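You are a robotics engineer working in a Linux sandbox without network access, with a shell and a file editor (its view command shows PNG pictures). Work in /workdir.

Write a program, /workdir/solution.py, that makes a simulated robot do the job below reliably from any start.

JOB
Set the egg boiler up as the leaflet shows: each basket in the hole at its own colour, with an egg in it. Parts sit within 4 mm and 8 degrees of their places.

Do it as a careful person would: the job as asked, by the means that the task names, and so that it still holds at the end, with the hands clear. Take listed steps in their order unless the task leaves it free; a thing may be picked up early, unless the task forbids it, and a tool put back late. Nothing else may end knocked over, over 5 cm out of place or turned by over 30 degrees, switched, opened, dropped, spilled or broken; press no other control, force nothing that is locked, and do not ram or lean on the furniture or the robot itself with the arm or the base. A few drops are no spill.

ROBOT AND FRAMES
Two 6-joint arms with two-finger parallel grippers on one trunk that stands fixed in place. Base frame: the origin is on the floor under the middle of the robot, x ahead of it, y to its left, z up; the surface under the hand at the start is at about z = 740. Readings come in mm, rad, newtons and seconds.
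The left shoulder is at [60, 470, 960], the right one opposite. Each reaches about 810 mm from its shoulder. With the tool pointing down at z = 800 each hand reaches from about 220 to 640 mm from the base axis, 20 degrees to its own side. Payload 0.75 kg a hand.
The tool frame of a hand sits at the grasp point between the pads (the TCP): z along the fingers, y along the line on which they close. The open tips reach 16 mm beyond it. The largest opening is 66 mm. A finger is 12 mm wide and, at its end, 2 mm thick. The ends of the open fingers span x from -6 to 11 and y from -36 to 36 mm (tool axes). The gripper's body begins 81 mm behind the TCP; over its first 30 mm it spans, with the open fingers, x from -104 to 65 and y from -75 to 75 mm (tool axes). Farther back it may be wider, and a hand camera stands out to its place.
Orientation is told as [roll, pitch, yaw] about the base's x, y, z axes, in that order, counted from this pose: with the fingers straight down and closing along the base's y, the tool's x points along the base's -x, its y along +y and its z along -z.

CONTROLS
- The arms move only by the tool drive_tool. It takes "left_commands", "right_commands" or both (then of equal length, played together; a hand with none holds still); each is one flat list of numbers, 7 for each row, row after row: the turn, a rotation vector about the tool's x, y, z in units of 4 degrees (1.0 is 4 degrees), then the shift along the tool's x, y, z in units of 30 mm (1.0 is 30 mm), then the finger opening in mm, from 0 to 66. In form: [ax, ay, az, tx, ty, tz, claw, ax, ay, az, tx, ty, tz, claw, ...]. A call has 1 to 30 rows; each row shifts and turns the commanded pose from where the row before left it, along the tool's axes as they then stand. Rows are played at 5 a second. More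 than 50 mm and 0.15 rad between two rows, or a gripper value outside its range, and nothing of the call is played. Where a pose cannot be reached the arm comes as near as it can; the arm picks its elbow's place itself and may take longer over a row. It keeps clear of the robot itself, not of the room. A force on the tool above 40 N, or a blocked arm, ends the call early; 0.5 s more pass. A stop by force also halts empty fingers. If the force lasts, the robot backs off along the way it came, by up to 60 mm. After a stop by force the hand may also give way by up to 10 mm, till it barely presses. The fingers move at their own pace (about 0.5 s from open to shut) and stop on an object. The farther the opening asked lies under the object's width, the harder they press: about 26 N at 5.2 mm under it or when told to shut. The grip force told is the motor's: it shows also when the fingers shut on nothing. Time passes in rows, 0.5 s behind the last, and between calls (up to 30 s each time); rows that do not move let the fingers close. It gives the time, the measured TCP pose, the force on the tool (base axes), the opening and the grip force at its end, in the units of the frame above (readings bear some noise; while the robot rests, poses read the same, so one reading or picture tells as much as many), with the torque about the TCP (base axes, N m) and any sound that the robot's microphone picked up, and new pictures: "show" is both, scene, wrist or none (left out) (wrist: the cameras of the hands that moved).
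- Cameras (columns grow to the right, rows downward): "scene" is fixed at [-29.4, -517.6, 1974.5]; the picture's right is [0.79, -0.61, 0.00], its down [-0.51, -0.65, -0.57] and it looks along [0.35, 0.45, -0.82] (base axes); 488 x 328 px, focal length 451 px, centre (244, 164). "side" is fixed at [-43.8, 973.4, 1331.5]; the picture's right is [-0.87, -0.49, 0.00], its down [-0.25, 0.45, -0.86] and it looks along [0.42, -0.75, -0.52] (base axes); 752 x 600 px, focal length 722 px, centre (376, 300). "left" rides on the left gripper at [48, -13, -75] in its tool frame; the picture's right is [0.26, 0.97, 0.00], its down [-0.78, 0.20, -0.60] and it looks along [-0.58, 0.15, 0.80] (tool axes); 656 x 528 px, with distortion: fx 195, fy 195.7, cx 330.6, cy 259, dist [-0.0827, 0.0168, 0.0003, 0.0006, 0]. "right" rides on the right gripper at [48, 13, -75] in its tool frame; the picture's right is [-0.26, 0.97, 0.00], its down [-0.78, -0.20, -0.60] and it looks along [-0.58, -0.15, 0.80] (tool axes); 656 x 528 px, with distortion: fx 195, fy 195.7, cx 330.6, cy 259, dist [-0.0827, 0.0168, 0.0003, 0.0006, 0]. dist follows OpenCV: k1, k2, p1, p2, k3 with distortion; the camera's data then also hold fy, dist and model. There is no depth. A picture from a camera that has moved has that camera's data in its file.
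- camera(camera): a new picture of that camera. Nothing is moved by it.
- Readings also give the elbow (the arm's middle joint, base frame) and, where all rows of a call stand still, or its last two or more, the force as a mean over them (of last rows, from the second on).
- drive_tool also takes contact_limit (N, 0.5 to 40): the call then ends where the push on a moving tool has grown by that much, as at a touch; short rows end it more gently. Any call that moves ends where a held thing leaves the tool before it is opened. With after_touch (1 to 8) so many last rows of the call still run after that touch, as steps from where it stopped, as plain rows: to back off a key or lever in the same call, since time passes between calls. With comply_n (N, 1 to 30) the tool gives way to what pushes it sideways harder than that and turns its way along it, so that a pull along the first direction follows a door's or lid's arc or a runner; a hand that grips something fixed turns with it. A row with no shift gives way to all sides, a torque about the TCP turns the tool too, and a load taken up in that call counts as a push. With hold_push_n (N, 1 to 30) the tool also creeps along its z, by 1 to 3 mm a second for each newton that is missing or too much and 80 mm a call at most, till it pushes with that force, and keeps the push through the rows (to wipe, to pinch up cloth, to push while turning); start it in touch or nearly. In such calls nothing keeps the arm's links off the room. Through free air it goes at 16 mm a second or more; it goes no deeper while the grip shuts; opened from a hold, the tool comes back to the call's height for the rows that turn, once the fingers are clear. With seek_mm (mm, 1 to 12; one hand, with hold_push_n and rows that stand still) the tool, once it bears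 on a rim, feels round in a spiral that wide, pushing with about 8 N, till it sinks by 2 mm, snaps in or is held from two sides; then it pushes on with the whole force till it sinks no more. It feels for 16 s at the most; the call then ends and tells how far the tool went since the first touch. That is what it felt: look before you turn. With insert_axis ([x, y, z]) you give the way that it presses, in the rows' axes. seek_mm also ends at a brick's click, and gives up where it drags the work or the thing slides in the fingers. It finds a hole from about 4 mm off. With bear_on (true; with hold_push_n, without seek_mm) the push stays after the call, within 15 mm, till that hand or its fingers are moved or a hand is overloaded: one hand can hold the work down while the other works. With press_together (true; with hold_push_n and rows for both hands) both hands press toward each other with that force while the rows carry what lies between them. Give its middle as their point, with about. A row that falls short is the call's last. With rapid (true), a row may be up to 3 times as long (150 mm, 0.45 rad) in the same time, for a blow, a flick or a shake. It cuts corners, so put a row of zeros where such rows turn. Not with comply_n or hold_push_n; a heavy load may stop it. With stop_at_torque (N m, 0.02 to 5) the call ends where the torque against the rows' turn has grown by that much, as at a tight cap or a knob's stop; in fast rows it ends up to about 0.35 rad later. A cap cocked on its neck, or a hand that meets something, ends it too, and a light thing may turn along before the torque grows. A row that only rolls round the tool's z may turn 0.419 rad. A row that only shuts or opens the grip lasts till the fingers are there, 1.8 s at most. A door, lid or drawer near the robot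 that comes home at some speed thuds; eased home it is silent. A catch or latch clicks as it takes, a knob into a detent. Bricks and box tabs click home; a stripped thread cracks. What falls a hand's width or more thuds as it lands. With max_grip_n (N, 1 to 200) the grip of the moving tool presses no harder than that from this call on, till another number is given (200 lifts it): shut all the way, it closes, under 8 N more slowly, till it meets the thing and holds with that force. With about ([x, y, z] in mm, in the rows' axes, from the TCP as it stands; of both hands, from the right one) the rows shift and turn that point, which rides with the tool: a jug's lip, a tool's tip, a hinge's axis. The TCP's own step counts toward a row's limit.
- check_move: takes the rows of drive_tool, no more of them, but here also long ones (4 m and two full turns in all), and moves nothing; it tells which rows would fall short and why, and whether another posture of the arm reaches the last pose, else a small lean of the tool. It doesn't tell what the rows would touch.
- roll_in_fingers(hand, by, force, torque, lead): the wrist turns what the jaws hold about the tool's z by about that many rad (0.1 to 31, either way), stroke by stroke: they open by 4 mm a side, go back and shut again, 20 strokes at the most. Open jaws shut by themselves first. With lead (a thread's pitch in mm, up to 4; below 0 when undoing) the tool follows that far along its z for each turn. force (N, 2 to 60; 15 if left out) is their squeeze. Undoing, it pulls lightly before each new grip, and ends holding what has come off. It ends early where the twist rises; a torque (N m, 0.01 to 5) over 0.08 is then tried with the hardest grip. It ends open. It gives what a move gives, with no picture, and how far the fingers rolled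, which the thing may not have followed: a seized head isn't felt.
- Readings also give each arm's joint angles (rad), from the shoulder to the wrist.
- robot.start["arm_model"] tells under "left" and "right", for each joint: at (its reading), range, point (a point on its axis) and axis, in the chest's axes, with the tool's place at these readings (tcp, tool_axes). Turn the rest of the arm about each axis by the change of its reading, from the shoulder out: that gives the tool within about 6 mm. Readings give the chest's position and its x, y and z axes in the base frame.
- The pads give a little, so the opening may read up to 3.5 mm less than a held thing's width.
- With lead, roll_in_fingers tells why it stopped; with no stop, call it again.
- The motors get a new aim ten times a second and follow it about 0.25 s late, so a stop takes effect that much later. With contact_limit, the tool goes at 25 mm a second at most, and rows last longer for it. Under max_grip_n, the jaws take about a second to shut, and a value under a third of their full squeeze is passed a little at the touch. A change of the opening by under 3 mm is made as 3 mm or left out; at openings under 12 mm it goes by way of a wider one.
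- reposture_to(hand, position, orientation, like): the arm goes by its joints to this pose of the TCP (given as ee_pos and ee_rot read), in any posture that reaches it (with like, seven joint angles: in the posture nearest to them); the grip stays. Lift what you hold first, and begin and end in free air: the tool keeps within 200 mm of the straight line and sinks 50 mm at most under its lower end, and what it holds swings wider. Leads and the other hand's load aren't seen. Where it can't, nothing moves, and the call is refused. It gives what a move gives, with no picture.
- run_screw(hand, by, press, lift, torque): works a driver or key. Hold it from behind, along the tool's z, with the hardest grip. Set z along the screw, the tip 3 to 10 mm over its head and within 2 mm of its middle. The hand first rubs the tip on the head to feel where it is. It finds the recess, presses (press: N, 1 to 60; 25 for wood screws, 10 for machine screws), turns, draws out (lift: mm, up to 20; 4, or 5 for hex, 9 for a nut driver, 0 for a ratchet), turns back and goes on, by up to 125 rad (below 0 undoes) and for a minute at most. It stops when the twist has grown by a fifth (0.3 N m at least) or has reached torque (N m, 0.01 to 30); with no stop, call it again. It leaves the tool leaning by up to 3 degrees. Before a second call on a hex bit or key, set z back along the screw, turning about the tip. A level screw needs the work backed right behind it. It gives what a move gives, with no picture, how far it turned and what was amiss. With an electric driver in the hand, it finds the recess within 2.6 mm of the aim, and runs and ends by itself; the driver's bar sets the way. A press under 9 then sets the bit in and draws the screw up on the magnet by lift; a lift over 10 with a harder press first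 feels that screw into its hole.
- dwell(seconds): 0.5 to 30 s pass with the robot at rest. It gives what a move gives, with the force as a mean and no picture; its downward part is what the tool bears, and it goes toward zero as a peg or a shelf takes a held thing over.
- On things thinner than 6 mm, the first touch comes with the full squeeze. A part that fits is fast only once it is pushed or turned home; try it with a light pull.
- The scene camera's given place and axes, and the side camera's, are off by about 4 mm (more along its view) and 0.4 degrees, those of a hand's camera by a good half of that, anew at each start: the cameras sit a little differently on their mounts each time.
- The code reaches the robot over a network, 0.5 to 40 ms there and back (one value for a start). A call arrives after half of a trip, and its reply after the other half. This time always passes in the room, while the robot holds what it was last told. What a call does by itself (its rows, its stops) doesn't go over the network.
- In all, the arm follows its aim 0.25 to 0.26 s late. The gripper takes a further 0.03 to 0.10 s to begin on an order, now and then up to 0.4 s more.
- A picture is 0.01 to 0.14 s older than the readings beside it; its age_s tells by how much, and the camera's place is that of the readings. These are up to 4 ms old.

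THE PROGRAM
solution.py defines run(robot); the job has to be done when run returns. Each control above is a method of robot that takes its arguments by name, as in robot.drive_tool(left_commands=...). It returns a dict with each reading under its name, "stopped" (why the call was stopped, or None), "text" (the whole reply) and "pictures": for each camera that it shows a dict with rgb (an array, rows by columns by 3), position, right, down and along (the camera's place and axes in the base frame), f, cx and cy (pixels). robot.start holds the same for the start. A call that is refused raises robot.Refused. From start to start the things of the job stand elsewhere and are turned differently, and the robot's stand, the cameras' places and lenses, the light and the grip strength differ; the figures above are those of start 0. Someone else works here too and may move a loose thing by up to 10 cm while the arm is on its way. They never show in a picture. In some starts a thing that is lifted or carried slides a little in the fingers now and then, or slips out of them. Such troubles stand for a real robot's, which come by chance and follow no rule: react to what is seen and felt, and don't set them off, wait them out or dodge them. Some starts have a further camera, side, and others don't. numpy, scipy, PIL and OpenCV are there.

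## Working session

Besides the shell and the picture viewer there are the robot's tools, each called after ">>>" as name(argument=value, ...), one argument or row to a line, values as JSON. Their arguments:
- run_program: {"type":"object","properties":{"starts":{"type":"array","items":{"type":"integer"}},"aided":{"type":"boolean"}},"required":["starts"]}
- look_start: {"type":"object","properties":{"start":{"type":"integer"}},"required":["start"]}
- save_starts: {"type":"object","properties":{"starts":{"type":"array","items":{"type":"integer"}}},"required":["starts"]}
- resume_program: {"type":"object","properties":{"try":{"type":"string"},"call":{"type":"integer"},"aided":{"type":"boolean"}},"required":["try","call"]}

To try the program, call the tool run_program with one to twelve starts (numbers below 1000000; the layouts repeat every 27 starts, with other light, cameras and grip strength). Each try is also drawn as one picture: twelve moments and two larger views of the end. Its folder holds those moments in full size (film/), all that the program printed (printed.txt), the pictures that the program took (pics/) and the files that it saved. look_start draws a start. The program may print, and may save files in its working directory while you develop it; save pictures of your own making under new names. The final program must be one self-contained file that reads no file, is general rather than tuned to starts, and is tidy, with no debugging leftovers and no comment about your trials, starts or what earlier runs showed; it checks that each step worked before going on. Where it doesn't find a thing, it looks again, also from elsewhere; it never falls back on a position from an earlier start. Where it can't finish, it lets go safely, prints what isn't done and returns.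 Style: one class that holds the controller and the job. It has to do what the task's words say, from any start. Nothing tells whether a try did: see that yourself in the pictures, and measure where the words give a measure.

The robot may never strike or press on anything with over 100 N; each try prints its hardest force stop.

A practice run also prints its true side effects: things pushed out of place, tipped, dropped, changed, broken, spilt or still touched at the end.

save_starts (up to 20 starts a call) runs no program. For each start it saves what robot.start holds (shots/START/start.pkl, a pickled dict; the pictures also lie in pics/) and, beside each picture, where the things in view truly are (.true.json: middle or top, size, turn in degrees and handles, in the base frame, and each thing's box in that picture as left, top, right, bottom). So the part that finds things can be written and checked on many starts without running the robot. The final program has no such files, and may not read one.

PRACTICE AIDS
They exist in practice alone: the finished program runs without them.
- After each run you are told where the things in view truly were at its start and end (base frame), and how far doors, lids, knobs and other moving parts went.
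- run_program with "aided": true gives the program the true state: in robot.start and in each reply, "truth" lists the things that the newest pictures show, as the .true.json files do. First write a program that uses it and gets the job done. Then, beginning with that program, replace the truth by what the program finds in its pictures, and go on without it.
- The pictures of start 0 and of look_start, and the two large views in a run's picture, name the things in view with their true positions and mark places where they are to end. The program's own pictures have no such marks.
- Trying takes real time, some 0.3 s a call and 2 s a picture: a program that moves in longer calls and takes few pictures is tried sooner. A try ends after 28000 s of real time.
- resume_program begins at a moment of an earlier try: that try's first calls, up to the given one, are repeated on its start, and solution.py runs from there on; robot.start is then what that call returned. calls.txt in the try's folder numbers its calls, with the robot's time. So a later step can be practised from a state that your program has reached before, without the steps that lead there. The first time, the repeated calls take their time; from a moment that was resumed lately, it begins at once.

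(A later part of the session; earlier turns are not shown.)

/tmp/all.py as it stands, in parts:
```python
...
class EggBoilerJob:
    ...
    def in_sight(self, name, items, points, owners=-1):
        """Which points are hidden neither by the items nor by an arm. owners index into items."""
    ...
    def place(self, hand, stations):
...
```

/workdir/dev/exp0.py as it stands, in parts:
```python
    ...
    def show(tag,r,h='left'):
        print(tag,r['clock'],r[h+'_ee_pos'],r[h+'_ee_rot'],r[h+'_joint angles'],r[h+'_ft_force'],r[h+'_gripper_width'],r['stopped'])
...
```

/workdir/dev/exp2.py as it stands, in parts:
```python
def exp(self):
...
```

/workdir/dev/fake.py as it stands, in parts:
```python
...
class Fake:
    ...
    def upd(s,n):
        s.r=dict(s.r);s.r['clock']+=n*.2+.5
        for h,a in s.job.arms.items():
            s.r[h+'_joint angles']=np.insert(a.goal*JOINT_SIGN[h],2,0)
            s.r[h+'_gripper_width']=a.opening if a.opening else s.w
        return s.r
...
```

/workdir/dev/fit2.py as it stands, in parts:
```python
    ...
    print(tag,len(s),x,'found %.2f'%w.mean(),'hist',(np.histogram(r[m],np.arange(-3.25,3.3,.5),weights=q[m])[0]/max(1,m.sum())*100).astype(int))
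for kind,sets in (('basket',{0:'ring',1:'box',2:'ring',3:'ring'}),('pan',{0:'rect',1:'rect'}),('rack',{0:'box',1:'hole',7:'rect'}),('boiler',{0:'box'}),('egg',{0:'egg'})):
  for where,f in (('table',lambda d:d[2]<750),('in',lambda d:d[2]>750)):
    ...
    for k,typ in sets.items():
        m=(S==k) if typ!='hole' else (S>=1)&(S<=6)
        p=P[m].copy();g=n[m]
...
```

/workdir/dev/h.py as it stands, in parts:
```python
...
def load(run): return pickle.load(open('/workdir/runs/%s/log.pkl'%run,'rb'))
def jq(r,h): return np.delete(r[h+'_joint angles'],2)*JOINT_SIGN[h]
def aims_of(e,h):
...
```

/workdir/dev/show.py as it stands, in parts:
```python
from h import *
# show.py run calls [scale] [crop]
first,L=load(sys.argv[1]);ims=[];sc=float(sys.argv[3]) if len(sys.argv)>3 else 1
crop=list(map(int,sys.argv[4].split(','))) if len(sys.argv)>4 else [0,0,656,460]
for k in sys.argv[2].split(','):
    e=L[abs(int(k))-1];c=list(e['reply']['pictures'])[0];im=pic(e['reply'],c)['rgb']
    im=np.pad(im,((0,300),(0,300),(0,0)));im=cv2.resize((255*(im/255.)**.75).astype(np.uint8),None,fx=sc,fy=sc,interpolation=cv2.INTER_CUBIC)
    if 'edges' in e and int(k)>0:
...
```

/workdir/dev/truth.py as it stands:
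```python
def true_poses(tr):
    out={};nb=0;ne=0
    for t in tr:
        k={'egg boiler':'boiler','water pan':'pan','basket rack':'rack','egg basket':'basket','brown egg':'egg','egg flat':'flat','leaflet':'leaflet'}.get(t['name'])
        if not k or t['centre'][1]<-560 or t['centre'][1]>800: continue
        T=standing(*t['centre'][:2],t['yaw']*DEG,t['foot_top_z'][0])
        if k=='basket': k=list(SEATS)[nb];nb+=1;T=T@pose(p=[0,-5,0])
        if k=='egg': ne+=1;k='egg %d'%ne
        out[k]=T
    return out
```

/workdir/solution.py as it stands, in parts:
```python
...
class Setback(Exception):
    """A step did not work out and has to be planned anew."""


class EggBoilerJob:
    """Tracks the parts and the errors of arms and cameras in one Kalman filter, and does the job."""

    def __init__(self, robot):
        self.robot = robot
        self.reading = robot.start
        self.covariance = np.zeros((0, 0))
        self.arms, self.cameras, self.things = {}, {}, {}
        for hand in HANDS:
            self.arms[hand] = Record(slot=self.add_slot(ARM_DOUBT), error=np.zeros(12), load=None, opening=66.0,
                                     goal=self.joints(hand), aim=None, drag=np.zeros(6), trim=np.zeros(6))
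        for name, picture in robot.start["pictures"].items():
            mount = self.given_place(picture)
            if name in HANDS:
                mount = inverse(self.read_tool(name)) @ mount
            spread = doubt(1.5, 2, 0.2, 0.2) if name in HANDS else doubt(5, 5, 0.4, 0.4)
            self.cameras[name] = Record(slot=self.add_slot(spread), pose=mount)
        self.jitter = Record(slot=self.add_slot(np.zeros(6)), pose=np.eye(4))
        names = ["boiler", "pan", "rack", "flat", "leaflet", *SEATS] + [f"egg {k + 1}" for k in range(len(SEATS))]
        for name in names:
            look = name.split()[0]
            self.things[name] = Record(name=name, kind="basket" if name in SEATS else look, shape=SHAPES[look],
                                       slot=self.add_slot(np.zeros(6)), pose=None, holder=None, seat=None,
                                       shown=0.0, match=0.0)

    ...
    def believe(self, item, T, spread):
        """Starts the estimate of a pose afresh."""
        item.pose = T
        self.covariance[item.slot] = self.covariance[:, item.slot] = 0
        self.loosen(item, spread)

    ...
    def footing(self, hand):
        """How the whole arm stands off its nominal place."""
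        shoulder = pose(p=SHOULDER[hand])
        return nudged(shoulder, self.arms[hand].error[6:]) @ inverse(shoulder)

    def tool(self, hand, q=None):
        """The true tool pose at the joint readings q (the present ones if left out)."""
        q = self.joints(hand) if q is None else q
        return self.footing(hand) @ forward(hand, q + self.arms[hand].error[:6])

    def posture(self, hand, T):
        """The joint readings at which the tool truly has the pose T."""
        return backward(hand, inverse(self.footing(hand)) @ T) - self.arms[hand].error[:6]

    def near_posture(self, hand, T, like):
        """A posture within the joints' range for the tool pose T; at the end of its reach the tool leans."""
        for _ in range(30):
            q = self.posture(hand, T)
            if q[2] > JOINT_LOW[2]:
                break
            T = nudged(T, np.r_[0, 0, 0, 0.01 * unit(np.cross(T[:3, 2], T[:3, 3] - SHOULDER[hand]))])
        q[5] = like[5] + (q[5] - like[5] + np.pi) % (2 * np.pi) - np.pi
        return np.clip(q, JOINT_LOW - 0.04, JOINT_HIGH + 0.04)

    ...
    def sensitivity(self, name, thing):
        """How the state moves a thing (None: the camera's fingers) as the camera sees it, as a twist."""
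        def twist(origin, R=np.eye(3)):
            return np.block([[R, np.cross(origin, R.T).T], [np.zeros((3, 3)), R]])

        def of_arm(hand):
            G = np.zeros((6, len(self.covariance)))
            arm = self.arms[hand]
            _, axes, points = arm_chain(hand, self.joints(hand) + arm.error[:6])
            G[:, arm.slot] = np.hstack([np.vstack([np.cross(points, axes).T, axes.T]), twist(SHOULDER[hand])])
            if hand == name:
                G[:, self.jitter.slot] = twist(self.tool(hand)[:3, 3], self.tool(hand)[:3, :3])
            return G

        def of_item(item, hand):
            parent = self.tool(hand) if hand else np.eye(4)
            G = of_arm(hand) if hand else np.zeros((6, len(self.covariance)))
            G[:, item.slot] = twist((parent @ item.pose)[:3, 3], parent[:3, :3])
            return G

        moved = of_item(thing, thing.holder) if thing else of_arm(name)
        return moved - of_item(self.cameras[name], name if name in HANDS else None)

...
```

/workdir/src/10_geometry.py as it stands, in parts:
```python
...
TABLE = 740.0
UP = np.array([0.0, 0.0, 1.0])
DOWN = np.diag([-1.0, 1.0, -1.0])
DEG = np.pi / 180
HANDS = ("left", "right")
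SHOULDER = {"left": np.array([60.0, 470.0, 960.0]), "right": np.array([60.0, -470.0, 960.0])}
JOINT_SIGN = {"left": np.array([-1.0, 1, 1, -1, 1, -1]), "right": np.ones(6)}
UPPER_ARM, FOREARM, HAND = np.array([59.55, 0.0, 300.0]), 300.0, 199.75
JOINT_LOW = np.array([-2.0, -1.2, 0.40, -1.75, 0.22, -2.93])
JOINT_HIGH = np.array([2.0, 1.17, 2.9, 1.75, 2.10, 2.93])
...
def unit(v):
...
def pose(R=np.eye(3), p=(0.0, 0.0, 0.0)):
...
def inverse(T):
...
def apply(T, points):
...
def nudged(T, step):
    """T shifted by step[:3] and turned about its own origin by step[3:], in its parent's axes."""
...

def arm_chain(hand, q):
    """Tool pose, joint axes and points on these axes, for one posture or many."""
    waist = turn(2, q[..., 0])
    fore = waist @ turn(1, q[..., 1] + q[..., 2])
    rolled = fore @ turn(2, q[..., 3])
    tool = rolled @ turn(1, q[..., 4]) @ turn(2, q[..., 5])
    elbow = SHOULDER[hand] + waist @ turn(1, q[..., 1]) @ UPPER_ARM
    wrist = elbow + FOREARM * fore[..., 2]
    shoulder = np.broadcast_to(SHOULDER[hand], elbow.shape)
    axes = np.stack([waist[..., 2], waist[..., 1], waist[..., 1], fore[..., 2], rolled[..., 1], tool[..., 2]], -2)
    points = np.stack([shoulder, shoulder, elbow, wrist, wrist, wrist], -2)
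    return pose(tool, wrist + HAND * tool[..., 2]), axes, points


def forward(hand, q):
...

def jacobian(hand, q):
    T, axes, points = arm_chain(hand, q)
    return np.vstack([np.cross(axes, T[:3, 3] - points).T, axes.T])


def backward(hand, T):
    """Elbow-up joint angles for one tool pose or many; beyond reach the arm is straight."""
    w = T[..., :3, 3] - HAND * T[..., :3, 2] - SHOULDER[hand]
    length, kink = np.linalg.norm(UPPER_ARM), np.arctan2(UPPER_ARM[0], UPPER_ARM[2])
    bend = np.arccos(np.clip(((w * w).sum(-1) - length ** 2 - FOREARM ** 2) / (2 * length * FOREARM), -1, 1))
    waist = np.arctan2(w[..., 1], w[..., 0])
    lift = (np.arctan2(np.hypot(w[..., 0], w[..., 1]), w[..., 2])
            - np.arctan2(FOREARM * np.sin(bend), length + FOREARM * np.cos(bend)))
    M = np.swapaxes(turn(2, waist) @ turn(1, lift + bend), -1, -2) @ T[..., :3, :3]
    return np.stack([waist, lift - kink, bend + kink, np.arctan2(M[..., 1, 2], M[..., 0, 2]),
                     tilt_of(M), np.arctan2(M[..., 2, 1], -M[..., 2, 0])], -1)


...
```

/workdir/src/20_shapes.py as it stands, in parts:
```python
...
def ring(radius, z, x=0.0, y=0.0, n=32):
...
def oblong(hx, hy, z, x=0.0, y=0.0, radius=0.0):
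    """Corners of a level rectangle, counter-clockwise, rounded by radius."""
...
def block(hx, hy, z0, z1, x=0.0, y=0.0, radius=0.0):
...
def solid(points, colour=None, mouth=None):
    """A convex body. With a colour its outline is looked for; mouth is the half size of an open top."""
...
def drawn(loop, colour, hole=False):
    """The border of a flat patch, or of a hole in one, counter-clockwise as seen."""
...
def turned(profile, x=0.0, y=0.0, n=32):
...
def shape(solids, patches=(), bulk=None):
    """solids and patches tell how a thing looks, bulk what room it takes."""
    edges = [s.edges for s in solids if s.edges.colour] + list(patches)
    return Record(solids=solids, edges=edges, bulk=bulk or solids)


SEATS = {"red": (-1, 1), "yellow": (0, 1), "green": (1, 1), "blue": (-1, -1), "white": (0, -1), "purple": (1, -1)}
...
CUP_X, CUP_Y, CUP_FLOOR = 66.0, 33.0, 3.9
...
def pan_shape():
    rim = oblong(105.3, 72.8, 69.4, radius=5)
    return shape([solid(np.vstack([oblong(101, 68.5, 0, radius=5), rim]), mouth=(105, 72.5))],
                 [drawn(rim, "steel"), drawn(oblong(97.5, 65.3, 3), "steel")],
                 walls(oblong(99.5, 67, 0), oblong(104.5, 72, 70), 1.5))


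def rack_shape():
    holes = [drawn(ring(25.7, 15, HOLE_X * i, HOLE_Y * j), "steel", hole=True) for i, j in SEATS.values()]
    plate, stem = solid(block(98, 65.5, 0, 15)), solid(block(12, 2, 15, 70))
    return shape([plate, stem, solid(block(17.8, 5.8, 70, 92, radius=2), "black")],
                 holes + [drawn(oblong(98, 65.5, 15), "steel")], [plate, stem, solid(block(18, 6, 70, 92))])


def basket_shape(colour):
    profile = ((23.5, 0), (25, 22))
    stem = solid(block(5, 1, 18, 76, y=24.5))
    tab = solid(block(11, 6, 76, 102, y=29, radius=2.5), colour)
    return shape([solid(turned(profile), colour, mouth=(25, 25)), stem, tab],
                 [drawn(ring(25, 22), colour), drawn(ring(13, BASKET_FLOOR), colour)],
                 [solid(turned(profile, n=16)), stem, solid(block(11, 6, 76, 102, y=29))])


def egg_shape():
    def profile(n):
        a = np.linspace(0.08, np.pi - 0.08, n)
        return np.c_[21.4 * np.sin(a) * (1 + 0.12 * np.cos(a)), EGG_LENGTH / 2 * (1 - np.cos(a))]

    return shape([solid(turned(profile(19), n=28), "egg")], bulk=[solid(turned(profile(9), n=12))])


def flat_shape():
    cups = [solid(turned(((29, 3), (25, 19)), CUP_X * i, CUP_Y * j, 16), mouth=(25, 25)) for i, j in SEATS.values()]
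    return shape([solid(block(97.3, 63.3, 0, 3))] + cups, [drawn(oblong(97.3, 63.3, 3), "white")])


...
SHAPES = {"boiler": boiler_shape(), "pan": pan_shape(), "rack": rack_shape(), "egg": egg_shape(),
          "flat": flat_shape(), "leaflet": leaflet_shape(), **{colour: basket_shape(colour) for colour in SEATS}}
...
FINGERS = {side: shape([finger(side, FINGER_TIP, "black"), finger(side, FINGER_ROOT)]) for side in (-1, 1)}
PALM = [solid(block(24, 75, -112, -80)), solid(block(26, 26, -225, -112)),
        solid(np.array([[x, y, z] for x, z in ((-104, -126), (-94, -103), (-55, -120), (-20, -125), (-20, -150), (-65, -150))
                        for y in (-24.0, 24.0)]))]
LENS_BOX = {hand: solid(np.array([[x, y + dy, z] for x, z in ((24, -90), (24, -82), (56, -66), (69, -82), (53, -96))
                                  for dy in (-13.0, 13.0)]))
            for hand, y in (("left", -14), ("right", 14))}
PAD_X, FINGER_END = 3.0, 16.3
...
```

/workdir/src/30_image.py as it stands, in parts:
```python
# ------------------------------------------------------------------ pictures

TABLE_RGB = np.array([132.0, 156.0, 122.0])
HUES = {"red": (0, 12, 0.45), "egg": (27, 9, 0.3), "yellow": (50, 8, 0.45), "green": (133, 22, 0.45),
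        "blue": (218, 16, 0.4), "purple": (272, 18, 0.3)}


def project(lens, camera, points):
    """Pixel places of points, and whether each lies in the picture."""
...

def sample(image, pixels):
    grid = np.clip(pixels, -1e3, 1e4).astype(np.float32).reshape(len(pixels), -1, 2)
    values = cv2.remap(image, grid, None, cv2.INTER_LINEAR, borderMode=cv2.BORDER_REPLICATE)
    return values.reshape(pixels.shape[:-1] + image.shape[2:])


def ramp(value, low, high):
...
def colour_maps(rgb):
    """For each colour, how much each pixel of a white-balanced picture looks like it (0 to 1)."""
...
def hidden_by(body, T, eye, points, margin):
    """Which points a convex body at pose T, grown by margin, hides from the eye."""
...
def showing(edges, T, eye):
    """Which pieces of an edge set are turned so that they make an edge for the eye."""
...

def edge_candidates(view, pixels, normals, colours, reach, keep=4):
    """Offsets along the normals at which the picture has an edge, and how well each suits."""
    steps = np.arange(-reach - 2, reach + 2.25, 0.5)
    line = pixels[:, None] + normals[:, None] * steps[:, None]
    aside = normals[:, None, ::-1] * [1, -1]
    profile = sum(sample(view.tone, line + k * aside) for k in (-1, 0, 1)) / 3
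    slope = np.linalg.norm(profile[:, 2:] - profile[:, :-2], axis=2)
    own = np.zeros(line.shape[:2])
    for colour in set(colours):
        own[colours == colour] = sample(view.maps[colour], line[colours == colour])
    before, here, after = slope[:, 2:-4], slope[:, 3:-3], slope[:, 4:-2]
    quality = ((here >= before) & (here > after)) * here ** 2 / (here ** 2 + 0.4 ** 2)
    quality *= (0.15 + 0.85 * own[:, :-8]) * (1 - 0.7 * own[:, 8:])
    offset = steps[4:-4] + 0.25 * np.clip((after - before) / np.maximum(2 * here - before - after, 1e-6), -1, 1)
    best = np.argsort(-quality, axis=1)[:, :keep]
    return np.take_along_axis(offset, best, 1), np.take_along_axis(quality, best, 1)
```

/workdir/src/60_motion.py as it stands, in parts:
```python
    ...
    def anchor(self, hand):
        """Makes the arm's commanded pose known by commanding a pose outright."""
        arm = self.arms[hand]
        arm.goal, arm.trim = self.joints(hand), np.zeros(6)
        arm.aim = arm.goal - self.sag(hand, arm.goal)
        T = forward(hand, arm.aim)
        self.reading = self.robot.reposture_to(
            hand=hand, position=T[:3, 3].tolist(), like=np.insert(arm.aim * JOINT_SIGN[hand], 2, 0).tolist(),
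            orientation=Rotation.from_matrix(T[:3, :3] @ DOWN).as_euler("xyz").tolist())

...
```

```bash
cd /workdir && cat > dev/hist.py <<'EOF'
from h import *
# history of true changes
first,L=load(sys.argv[1]);lo,hi=(int(sys.argv[2]),int(sys.argv[3])) if len(sys.argv)>2 else (0,9999);seen=set()
for k,r in enumerate([first]+[e.get('reply',{}) for e in L]):
    out=[]
    for t in r.get('truth',[]):
        key=(t['name'],*t['centre'],t['yaw'],t['tilt'])
        if key not in seen and t['name'] in ('egg boiler','water pan','basket rack','egg basket','brown egg','egg flat') and (t['foot_top_z'][0]<775 or len(sys.argv)>4): out.append('%s(%d,%d) z%.1f y%d t%d'%(t['name'].split()[1],*t['centre'][:2],t['foot_top_z'][0],t['yaw'],t['tilt']))
        seen.add(key)
    if out and lo<=k<=hi: print(k,*out)
EOF
cd dev; python3 hist.py 006_start14 30 480
```

```text
30 boiler(473,307) z740.0 y-90 t0
33 pan(473,306) z765.0 y91 t3
34 pan(473,306) z760.0 y91 t3
35 pan(474,306) z760.0 y91 t3
38 pan(473,307) z760.0 y90 t0
61 pan(474,307) z760.0 y90 t0 rack(476,307) z764.0 y-90 t2
62 rack(477,307) z764.0 y-90 t0
66 rack(475,307) z764.0 y-89 t0
67 rack(472,308) z764.0 y-89 t0
81 basket(297,137) z740.0 y-143 t0
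99 basket(508,369) z773.0 y-89 t9
102 basket(497,370) z762.0 y-91 t22
114 basket(334,-19) z740.0 y-59 t0
125 rack(474,307) z764.0 y-90 t0 basket(512,369) z764.0 y-99 t0 basket(514,308) z768.0 y-89 t1
126 basket(513,309) z764.0 y-89 t1
129 basket(513,308) z764.0 y-89 t0
144 basket(299,385) z740.0 y-116 t1
145 basket(299,385) z740.0 y-116 t0
154 basket(514,244) z766.0 y-91 t1
155 basket(513,244) z764.0 y-91 t1
157 basket(513,243) z764.0 y-91 t0
173 basket(324,-146) z740.0 y114 t0
185 rack(475,307) z764.0 y-90 t0 basket(435,371) z765.0 y93 t2
186 basket(435,371) z764.0 y93 t2
188 basket(435,368) z764.0 y94 t0
212 basket(436,307) z763.0 y92 t2
213 basket(436,306) z763.0 y92 t2
215 basket(512,369) z764.0 y-100 t0
217 basket(514,243) z764.0 y-91 t0 basket(437,306) z764.0 y92 t0
227 basket(378,107) z740.0 y0 t0
238 basket(435,243) z764.0 y93 t2
240 basket(436,244) z763.0 y94 t2
243 basket(437,242) z764.0 y95 t0
256 egg(468,77) z744.0 y-90 t0
258 egg(467,11) z744.0 y-90 t0 egg(533,11) z744.0 y-90 t0 flat(500,11) z740.0 y-90 t0
269 egg(509,369) z772.0 y-51 t7
270 egg(509,370) z771.0 y-51 t7
272 egg(508,369) z768.0 y-51 t1
288 egg(467,10) z744.0 y-91 t0
290 egg(532,11) z744.0 y-90 t0 flat(499,11) z740.0 y-90 t0
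304 basket(517,306) z763.0 y-85 t4 egg(513,306) z770.0 y-70 t1
305 basket(515,307) z764.0 y-85 t0 egg(508,368) z768.0 y-51 t1 egg(511,308) z768.0 y-70 t1
307 rack(475,306) z764.0 y-90 t0 basket(514,306) z764.0 y-84 t0 egg(510,306) z768.0 y-70 t0
308 egg(509,305) z768.0 y-72 t0
324 egg(533,12) z744.0 y-90 t0
337 egg(511,243) z768.0 y-77 t5
338 egg(509,244) z766.0 y-77 t5
340 basket(515,246) z763.0 y-91 t2 egg(509,246) z768.0 y-75 t2
341 basket(514,307) z764.0 y-84 t0 basket(514,245) z764.0 y-88 t0 egg(509,245) z768.0 y-73 t0
356 egg(600,84) z740.0 y104 t0
369 egg(440,369) z770.0 y-80 t1
372 basket(437,369) z764.0 y90 t0 egg(508,368) z768.0 y-51 t0 egg(441,369) z768.0 y-82 t0
373 basket(513,307) z764.0 y-84 t0 egg(508,306) z768.0 y-72 t0 egg(441,369) z768.0 y-83 t0
394 egg(298,61) z763.0 y105 t1
396 egg(298,61) z740.0 y105 t1
398 egg(298,62) z740.0 y105 t0
427 egg(443,306) z769.0 y-103 t1
428 egg(442,307) z768.0 y-103 t1
430 rack(475,306) z764.0 y-89 t0 basket(514,244) z764.0 y-88 t0 basket(437,305) z764.0 y92 t0 egg(509,306) z768.0 y-72 t0 egg(442,306) z768.0 y-103 t0
431 egg(442,305) z768.0 y-105 t0
446 egg(499,-172) z740.0 y-44 t1
456 egg(308,-61) z765.0 y-137 t2
458 egg(308,-62) z762.0 y-137 t2
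459 egg(307,-62) z760.0 y-137 t2
460 egg(308,-61) z761.0 y-137 t2
462 egg(309,-61) z761.0 y-137 t2
463 egg(311,-57) z745.0 y-137 t2
464 egg(310,-58) z741.0 y-137 t2
465 egg(309,-61) z739.0 y-137 t2
467 egg(308,-60) z740.0 y-137 t0
471 egg(336,-76) z731.0 y-133 t74
472 egg(332,-73) z728.0 y-136 t62
473 egg(342,-81) z731.0 y-127 t97
476 egg(344,-83) z729.0 y-128 t102
477 egg(345,-84) z727.0 y-128 t106
478 egg(345,-84) z727.0 y-129 t105
479 egg(344,-84) z729.0 y-128 t99
480 egg(344,-85) z730.0 y-127 t99
```

```bash
cd /workdir
python3 - <<'EOF'
p='/workdir/src/20_shapes.py';s=open(p).read()
a=s.index("def basket_shape");b=s.index("def egg_shape")
s=s[:a]+'''def basket_shape(colour):
    profile = ((22.5, 0), (25, 21.3))
    stem = solid(block(5, 1, 18, 76, y=24.5))
    tab = solid(block(10.85, 5.8, 76.4, 102, y=29, radius=2.5), colour)
    return shape([solid(turned(profile), colour, mouth=(25, 25)), stem, tab],
                 [drawn(ring(25, 21.3), colour), drawn(ring(22.6, 21.3), colour)],
                 [solid(turned(profile, n=16)), stem, solid(block(11, 6, 76, 102, y=29))])


'''+s[b:]
s=s.replace("oblong(97.5, 65.3, 3)","oblong(97, 64.6, 4.4)").replace("ring(25.7, 15,","ring(25.8, 15,")
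s=s.replace('''    return Record(solids=solids, edges=edges, bulk=bulk or solids)''','''    corners = np.vstack([body.corners for body in bulk or solids])
    return Record(solids=solids, edges=edges, bulk=bulk or solids, corners=corners, half=-corners[:, :2].min(0))''')
s=s.replace('''    return shape([solid(block(97.3, 63.3, 0, 3))] + cups, [drawn(oblong(97.3, 63.3, 3), "white")])''','''    rims = [drawn(ring(25, 19, CUP_X * i, CUP_Y * j), "white") for i, j in SEATS.values()]
    return shape([solid(block(97.3, 63.3, 0, 3))] + cups, rims + [drawn(oblong(97.3, 63.3, 3), "white")])''')
open(p,'w').write(s)
p='/workdir/dev/fit2.py';s=open(p).read()
s=s.replace("('egg',{0:'egg'})","('flat',{0:'hole',6:'rect'})").replace("(S>=1)&(S<=6)","(S>=k)&(S<=k+5)").replace(",3:'ring'}),('pan',{0:'rect',1:'rect'}),('rack',{0:'box',1:'hole',7:'rect'}),('boiler',{0:'box'})",",3:'ring'})")
open(p,'w').write(s)
EOF
cd dev; export OMP_NUM_THREADS=1 OPENBLAS_NUM_THREADS=1; (python3 fit1.py 006_start0 >/dev/null & python3 fit1.py 006_start14 >/dev/null; wait); python3 fit2.py 2>&1 | grep hist
```

```text
basket table 0 ring 7255 [-0.55 -0.09] found 0.67 hist [ 2  6 10  8  5  5 27 22  4  1  2  1  0]
basket table 1 box 5352 [ 0.04 -0.05 -0.13 -0.11 -0.16 -0.09] found 0.74 hist [ 1  1  2  3  4 12 41 13  1  1  0  1  0]
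basket table 2 ring 5694 [-0.   -0.38] found 0.76 hist [ 1  9 11  7  3  5 37 23  4  2  2  1  0]
basket table 3 ring 5967 [ 2.35 -0.45] found 0.75 hist [ 1  8 12  7  4  5 32 23  4  2  1  1  0]
basket in 0 ring 2422 [ 3.14 -0.42] found 0.75 hist [ 1  3 13 15  6  7 26 28  9  5  2  1  0]
basket in 1 box 4222 [ 0.1  -0.05 -0.   -0.14 -0.14 -0.17] found 0.76 hist [ 2  2  2  3  6 16 41 14  3  2  1  1  1]
basket in 2 ring 3329 [-0.11 -0.52] found 0.76 hist [ 1  9 14  7  4 12 33 17  9  6  4  3  2]
basket in 3 ring 3512 [ 2.22 -0.56] found 0.74 hist [ 1  8 13  8  5 11 30 19  8  6  4  3  2]
flat table 0 hole 7390 [ 0.41  0.12 -0.22 -0.19] found 0.67 hist [ 5  8  6  1  0  7 32  7  1  1  1  1  1]
flat table 6 rect 3774 [0.15 0.08 0.26] found 0.74 hist [ 1  2  1  1  1 10 46 10  5  7  4  0  0]
```

```bash
cd /workdir && mkdir -p old && cp -r src old/src_v1 && python3 - <<'EOF'
p='/workdir/src/20_shapes.py';s=open(p).read()
s=s.replace("profile = ((22.5, 0), (25, 21.3))","profile = ((22, 0), (25, 20.9))").replace("[drawn(ring(25, 21.3), colour), drawn(ring(22.6, 21.3), colour)],\n                 ","[drawn(ring(25, 20.9), colour)],\n                 ").replace("ring(25, 19, CUP","ring(25.3, 19, CUP").replace("((29, 3), (25, 19))","((29, 3), (25.2, 19))")
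open(p,'w').write(s)
p='/workdir/src/30_image.py';s=open(p).read()
s+='''def in_sight(view, items, points, owners):
    """Which points are hidden neither by the items nor by an arm. owners index into items."""
    eye = view.camera[:3, 3]
    rays, length = unit(points - eye), np.linalg.norm(points - eye, axis=1)
    balls = view.arm_points - eye
    along = rays @ balls.T
    free = ~(((balls ** 2).sum(1) - along ** 2 < ARM_RADIUS ** 2) & (along > 0) & (along < length[:, None])).any(1)
    for k, (_, look, T) in enumerate(items):
        for body in look.solids:
            for chosen, margin in ((free & (owners != k), 1.5), (free & (owners == k), -0.3)):
                if chosen.any():
                    free[chosen] = ~hidden_by(body, T, eye, points[chosen], margin)
    return free


def outline(view, items, wanted):
    """The pieces of edge that a view should show of the wanted items, and how a shift moves each across itself."""
    parts = []
    for k in wanted:
        _, look, T = items[k]
        for edges in look.edges:
            on = showing(edges, T, view.camera[:3, 3])
            parts.append((apply(T, edges.middle[on]), edges.span[on] @ T[:3, :3].T, edges.outward[on] @ T[:3, :3].T,
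                          np.full(on.sum(), k), np.full(on.sum(), edges.colour)))
    columns = [np.concatenate(column) for column in zip(*parts)]
    keep = project(view.lens, view.camera, columns[0])[1]
    keep[keep] = in_sight(view, items, columns[0][keep], columns[3][keep])
    points, spans, outward, owners, colours = (column[keep] for column in columns)
    pixels = project(view.lens, view.camera, points)[0]
    slopes = np.stack([project(view.lens, view.camera, points + 0.01 * axis)[0] - pixels for axis in np.eye(3)], -1) / 0.01
    tangents = np.einsum("nij,nj->ni", slopes, spans)
    normals = unit(tangents)[:, ::-1] * [1, -1]
    normals *= np.sign(np.einsum("ni,nij,nj->n", normals, slopes, outward))[:, None]
    return Record(points=points, pixels=pixels, normals=normals, colours=colours, owners=owners,
                  pulls=np.einsum("ni,nij->nj", normals, slopes),
                  weights=np.minimum(1, np.linalg.norm(tangents, axis=1) / 5))


def search_reach(rows, prior, share):
    """How many pixels to either side an edge may lie."""
    return int(np.clip(2.5 * share * np.sqrt(((rows @ prior) * rows).sum(1).max(initial=0)), 4, 28))


def align(rows, weights, offsets, quality, prior, moved, shares):
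    """One round of a robust fit of edges that have several candidates each.

    rows tell how the state moves each edge; it has already moved from its prior mean by moved.
    Gives the further step, the new covariance and how well each edge was found.
    """
    spread = np.sqrt(np.maximum(((rows @ prior) * rows).sum(1), 0))
    step = np.zeros_like(moved)
    for share in np.geomspace(*shares, 7):
        blur = np.hypot(np.minimum(share * spread, 15), 1.0 + share)
        votes = quality * np.exp(-0.5 * ((offsets - (rows @ step)[:, None]) / blur[:, None]) ** 2)
        found = votes.sum(1) / (votes.sum(1) + 0.15)
        measured = (votes * offsets).sum(1) / (votes.sum(1) + 1e-12) + rows @ moved
        weighted = rows.T * (found * weights / blur ** 2)
        posterior = np.linalg.solve(np.eye(len(prior)) + prior @ (weighted @ rows), prior)
        step = posterior @ (weighted @ measured) - moved
    votes = (quality * np.exp(-0.5 * (offsets - (rows @ step)[:, None]) ** 2)).sum(1)
    return step, (posterior + posterior.T) / 2, votes / (votes + 0.15)


def contrast(view, edges, moves, margin):
    """For each move of the edges, how much more of their colour lies just inside them than just outside."""
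    score = np.zeros(len(moves))
    for colour in set(edges.colours):
        own = np.flatnonzero(edges.colours == colour)
        some = own[::len(own) // 40 + 1]
        weights = edges.weights[some] * edges.weights[own].sum() / edges.weights[some].sum()
        for side in (-1, 1):
            points = edges.points[some] + side * margin * unit(edges.pulls[some])
            pixels, inside = project(view.lens, view.camera, apply(moves, points))
            score -= side * ((sample(view.maps[colour], pixels) - 0.5) * inside) @ weights
    return score


'''
s=s.replace('''"purple": (272, 18, 0.3)}
''','''"purple": (272, 18, 0.3)}
ROUNDS = ((1.0, 0.2), (0.3, 0.05), (0.05, 0.01))
ARM_RADIUS = 48.0
''')
s=s.replace('''def sample(image, pixels):
    grid = np.clip(pixels, -1e3, 1e4).astype(np.float32).reshape(len(pixels), -1, 2)
    values = cv2.remap(image, grid, None, cv2.INTER_LINEAR, borderMode=cv2.BORDER_REPLICATE)
    return values.reshape(pixels.shape[:-1] + image.shape[2:])''','''def sample(image, pixels):
    flat = np.clip(pixels, -1e3, 1e4).astype(np.float32).reshape(-1, 2)
    grid = np.pad(flat, ((0, 1024 - len(flat) % 1024), (0, 0))).reshape(-1, 1024, 2)
    values = cv2.remap(image, grid, None, cv2.INTER_LINEAR, borderMode=cv2.BORDER_REPLICATE)
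    return values.reshape((-1,) + image.shape[2:])[:len(flat)].reshape(pixels.shape[:-1] + image.shape[2:])''')
open(p,'w').write(s)
p='/workdir/src/10_geometry.py';s=open(p).read()
s=s.replace("JOINT_LOW = np.array([-2.0, -1.2, 0.40,","JOINT_LOW = np.array([-2.0, -1.2, 0.46,")
s=s.replace('''def arm_chain(hand, q):''','''def lattice(*axes):
    return np.stack(np.meshgrid(*axes, indexing="ij"), -1).reshape(-1, len(axes)).astype(float)


def arm_chain(hand, q):''')
a=s.index("def jacobian");b=s.index("def backward");s=s[:a]+s[b:]
open(p,'w').write(s)
EOF
cat > src/50_belief.py <<'EOF'
# ------------------------------------------------------------------ the controller and the job

ARM_DOUBT = np.r_[np.array([0.6, 0.5, 0.5, 2.5, 2.5, 2.5]) * DEG, 8, 8, 4, 0.3 * DEG, 0.3 * DEG, 0]
SAG = np.array([0, 2.8, 1.6, 15, 11, 0]) * 1e-3
FRICTION = np.array([1.5, 13, 6, 2.5, 2.5, 3]) * 1e-3
PARKED = np.array([0.0, -0.45, 1.7, 0.0, 1.55, 0.0])
REGRIP_COST = 2.5
GOOD_MATCH, POOR_MATCH, NO_MATCH = 0.55, 0.45, 0.25


def doubt(across, height, tilt, yaw):
    """The covariance of a pose, from standard deviations in mm and degrees."""
    return np.diag([across, across, height, tilt * DEG, tilt * DEG, yaw * DEG]) ** 2


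class Setback(Exception):
    """A step did not work out and has to be planned anew."""


class EggBoilerJob:
    """Tracks the parts and the errors of arms and cameras in one Kalman filter, and does the job."""

    def __init__(self, robot):
        self.robot = robot
        self.reading = robot.start
        self.covariance = np.zeros((0, 0))
        self.arms, self.cameras, self.things = {}, {}, {}
        for hand in HANDS:
            self.arms[hand] = Record(slot=self.add_slot(np.diag(ARM_DOUBT) ** 2), error=np.zeros(12), load=None, opening=66.0,
                                     goal=self.joints(hand), aim=None, anchored=False, drag=np.zeros(6), trim=np.zeros(6))
        for name, picture in robot.start["pictures"].items():
            axes = np.column_stack([picture["right"], picture["down"], picture["along"]])
            mount = pose(Rotation.from_matrix(axes).as_matrix(), picture["position"])
            if name in HANDS:
                mount = inverse(self.read_tool(name)) @ mount
            spread = doubt(1.5, 2, 0.2, 0.2) if name in HANDS else doubt(5, 5, 0.4, 0.4)
            self.cameras[name] = Record(slot=self.add_slot(spread), pose=mount, gain=1.0, oriented=name not in HANDS)
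        self.jitter = Record(slot=self.add_slot(np.zeros((6, 6))), pose=np.eye(4))
        for name in ["boiler", "leaflet", "pan", "rack", "flat", *SEATS] + [f"egg {k + 1}" for k in range(len(SEATS))]:
            look = name.split()[0]
            self.things[name] = Record(name=name, kind="basket" if name in SEATS else look, shape=SHAPES[look],
                                       slot=self.add_slot(np.zeros((6, 6))), pose=None, lost=True, holder=None,
                                       shown=0.0, match=0.0, tries=0)

    # -------------------------------------------------------------- belief

    def add_slot(self, covariance):
        size = len(self.covariance)
        self.covariance = np.pad(self.covariance, (0, len(covariance)))
        self.covariance[size:, size:] = covariance
        return slice(size, size + len(covariance))

    def believe(self, item, T, covariance):
        """Starts the estimate of a pose afresh."""
        item.pose, item.lost = T, False
        self.covariance[item.slot] = self.covariance[:, item.slot] = 0
        self.loosen(item, covariance)

    def loosen(self, item, covariance):
        self.covariance[item.slot, item.slot] += covariance

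    def correct(self, step):
        for arm in self.arms.values():
            arm.error = arm.error + step[arm.slot]
        for item in [*self.cameras.values(), self.jitter, *self.known()]:
            item.pose = nudged(item.pose, step[item.slot])

    def known(self, kind=None):
        return [thing for thing in self.things.values() if not thing.lost and kind in (None, thing.kind)]

    def where(self, thing):
        return self.tool(thing.holder) @ thing.pose if thing.holder else thing.pose

    def covers(self, thing, points, margin=0.0):
        """Which points lie over or under a thing."""
        return (np.abs(apply(inverse(self.where(thing)), points)[:, :2]) < thing.shape.half + margin).all(1)

    def contents(self, base):
        """The things that stand in another one."""
        return [thing for thing in self.things.values()
                if thing.kind in CONTENTS.get(base.kind, ()) and thing.pose is not None and base.pose is not None
                and not thing.holder and self.covers(base, thing.pose[None, :3, 3])[0]]

    def relocate(self, thing, T, covariance):
        """Believes a thing to be elsewhere, and what stands in it to have gone along."""
        for content in [] if thing.holder else self.contents(thing):
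            self.believe(content, T @ inverse(thing.pose) @ content.pose, doubt(2, 0.5, 0.5, 2))
        self.believe(thing, T, covariance)

    @staticmethod
    def slack(thing, share):
        """The covariance of a held part's sliding and swivelling between the pads."""
        lever = thing.pose[:3, 3] - (PAD_X, 0, 10)
        G = np.block([[np.eye(3), np.cross(np.eye(3), lever).T], [np.zeros((3, 3)), np.eye(3)]])
        G = G * share * np.array([1, 0.3, 1, (2 if thing.kind == "pan" else 0.7) * DEG, 2 * DEG, DEG])
        return G @ G.T

    def read_tool(self, hand):
        R = Rotation.from_euler("xyz", self.reading[hand + "_ee_rot"]).as_matrix() @ DOWN
        return pose(R, self.reading[hand + "_ee_pos"])

    def joints(self, hand):
        return np.delete(self.reading[hand + "_joint angles"], 2) * JOINT_SIGN[hand]

    def width(self, hand):
        return self.reading[hand + "_gripper_width"]

    def footing(self, hand):
        """How the whole arm stands off its nominal place."""
        shoulder = pose(p=SHOULDER[hand])
        return nudged(shoulder, self.arms[hand].error[6:]) @ inverse(shoulder)

    def tool(self, hand, q=None):
        """The true tool pose at the joint readings q (the present ones if left out)."""
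        q = self.joints(hand) if q is None else q
        return self.footing(hand) @ forward(hand, q + self.arms[hand].error[:6])

    def posture(self, hand, T):
        """The joint readings at which the tool truly has the pose T."""
        return backward(hand, inverse(self.footing(hand)) @ T) - self.arms[hand].error[:6]

    def near_posture(self, hand, T, like):
        """A posture within the joints' range for the tool pose T; at the end of its reach the tool leans."""
        tip = pose(p=self.tip(hand))
        for _ in range(60):
            q = self.posture(hand, T)
            if q[2] > JOINT_LOW[2]:
                break
            lean = 0.005 * unit(np.cross(T[:3, 2], T[:3, 3] - SHOULDER[hand]))
            T = nudged(T @ tip, np.r_[0, 0, 0, lean]) @ inverse(tip)
        q[5] = like[5] + (q[5] - like[5] + np.pi) % (2 * np.pi) - np.pi
        return np.clip(q, JOINT_LOW - 0.04, JOINT_HIGH + 0.04)

    def tip(self, hand):
        """The point that has to be led exactly, in the tool frame: between the pads, or the foot of the load."""
        load = self.arms[hand].load
        return load.pose[:3, 3] if load else np.array([PAD_X, 0, 10])

    def eye(self, name):
        mount = self.cameras[name].pose
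        return self.tool(name) @ self.jitter.pose @ mount if name in HANDS else mount

    # -------------------------------------------------------------- tracking

    def develop(self, name, picture):
        """A view: a picture, white-balanced on the table top, with its colour maps."""
        rgb = np.asarray(picture["rgb"], np.float32)
        lens = Record(fx=picture["f"], fy=picture.get("fy", picture["f"]), cx=picture["cx"], cy=picture["cy"],
                      dist=picture.get("dist", np.zeros(5)), width=rgb.shape[1],
                      height=rgb.shape[0] * (0.86 if name in HANDS else 1))
        pixels, inside = project(lens, self.eye(name), lattice(range(260, 800, 10), range(-450, 750, 10), TABLE))
        colours = sample(rgb, pixels)[inside]
        greenish = colours[(colours[:, 1] > 0.54 * (colours[:, 0] + colours[:, 2])) & (colours[:, 1] > 50)]
        camera = self.cameras[name]
        if len(greenish) > 100:
            camera.gain = (TABLE_RGB / np.median(greenish, 0)).astype(np.float32)
        rgb = cv2.GaussianBlur(rgb * camera.gain, (0, 0), 0.6)
        view = Record(name=name, lens=lens, rgb=rgb, tone=np.sqrt(rgb + 4), maps=colour_maps(rgb))
        self.situate(view)
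        return view

    def situate(self, view):
        """Notes in a fresh view where its camera and the robot's parts are believed to be."""
        view.camera, view.tools, view.robot, bends = self.eye(view.name), {}, [], []
        for hand in HANDS:
            T = view.tools[hand] = self.tool(hand) @ (self.jitter.pose if hand == view.name else np.eye(4))
            for side, look in FINGERS.items():
                watched = hand == view.name and self.arms[hand].opening > 0
                view.robot.append((None, Record(solids=look.solids, edges=look.edges if watched else []),
                                   T @ pose(p=(0, side * self.width(hand) / 2, 0))))
            if hand != view.name:
                view.robot.append((None, Record(solids=PALM + [LENS_BOX[hand]], edges=[]), T))
            bends.append([SHOULDER[hand] - 130 * UP, *arm_chain(hand, self.joints(hand))[2][1:4]])
        view.arm_points = np.linspace(np.array(bends)[:, :-1], np.array(bends)[:, 1:], 8).reshape(-1, 3)

    def scenery(self, view, but=None):
        """All that a view may show, as (thing or None, shape, pose)."""
        return [(thing, thing.shape, view.tools.get(thing.holder, np.eye(4)) @ thing.pose)
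                for thing in self.known() if thing is not but] + view.robot

    def sensitivity(self, name, thing):
        """How the state moves a thing (None: the camera's fingers) as the camera sees it, as a twist."""
        def twist(origin, R=np.eye(3)):
            return np.block([[R, np.cross(origin, R.T).T], [np.zeros((3, 3)), R]])

        def of_arm(hand):
            G = np.zeros((6, len(self.covariance)))
            arm = self.arms[hand]
            _, axes, points = arm_chain(hand, self.joints(hand) + arm.error[:6])
            G[:, arm.slot] = np.hstack([np.vstack([np.cross(points, axes).T, axes.T]), twist(SHOULDER[hand])])
            if hand == name:
                G[:, self.jitter.slot] = twist(self.tool(hand)[:3, 3], self.tool(hand)[:3, :3])
            return G

        def of_item(item, hand):
            parent = self.tool(hand) if hand else np.eye(4)
            G = of_arm(hand) if hand else np.zeros((6, len(self.covariance)))
            G[:, item.slot] = twist((parent @ item.pose)[:3, 3], parent[:3, :3])
            return G

        moved = of_item(thing, thing.holder) if thing else of_arm(name)
        return moved - of_item(self.cameras[name], name if name in HANDS else None)

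    def track(self, view):
        """Fits the belief to the edges in a fresh view. Notes for each thing how much of it shows, and how well."""
        self.believe(self.jitter, np.eye(4), doubt(0.4, 0.4, 0.1, 0.1))
        self.situate(view)
        things = self.known()
        prior, moved = self.covariance, np.zeros(len(self.covariance))
        trust = np.ones(len(self.scenery(view)))
        for shares in ROUNDS if things else ():
            items = self.scenery(view)
            edges = outline(view, items, range(len(items)))
            screws = np.c_[edges.pulls, np.cross(edges.points, edges.pulls)]
            rows = np.zeros((len(screws), len(prior)))
            for k in set(edges.owners):
                rows[edges.owners == k] = screws[edges.owners == k] @ self.sensitivity(view.name, items[k][0])
            candidates = edge_candidates(view, edges, search_reach(rows, prior, shares[0]))
            step, self.covariance, found = align(rows, edges.weights * trust[edges.owners], *candidates, prior, moved, shares)
            self.correct(step)
            self.situate(view)
            moved += step
            for k, thing in enumerate(things):
                weights = edges.weights * (edges.owners == k)
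                thing.shown, thing.match = weights.sum(), weights @ found / (weights.sum() + 1e-9)
                trust[k] = ramp(thing.match, 0.15, 0.35)
            view.edges, view.found = edges, found  # DEBUG

    def fit(self, thing, T, prior, views):
        """Fits one thing's pose to the edges in some views, without changing the belief."""
        moved = np.zeros(6)
        for shares in ROUNDS:
            parts = []
            for view in views:
                parent = view.tools.get(thing.holder, np.eye(4))
                edges = outline(view, [(thing, thing.shape, parent @ T)] + self.scenery(view, thing), [0])
                pulls = edges.pulls @ parent[:3, :3]
                rows = np.c_[pulls, np.cross(apply(inverse(parent), edges.points) - T[:3, 3], pulls)]
                parts.append((rows, edges.weights, *edge_candidates(view, edges, search_reach(rows, prior, shares[0]))))
            rows, weights, offsets, quality = (np.concatenate(column) for column in zip(*parts))
            step, _, found = align(rows, weights, offsets, quality, prior, moved, shares)
            T, moved = nudged(T, step), moved + step
        return Record(pose=T, prior=prior, shown=weights.sum(), match=weights @ found / (weights.sum() + 1e-9))
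EOF
python3 - <<'EOF'
p='/workdir/src/30_image.py';s=open(p).read()
s=s.replace('''def edge_candidates(view, pixels, normals, colours, reach, keep=4):
    """Offsets along the normals at which the picture has an edge, and how well each suits."""
''','''def edge_candidates(view, edges, reach, keep=4):
    """Offsets along the edges' normals at which the picture has an edge, and how well each suits."""
    pixels, normals, colours = edges.pixels, edges.normals, edges.colours
''')
open(p,'w').write(s)
EOF
```

```text
(no output)
```

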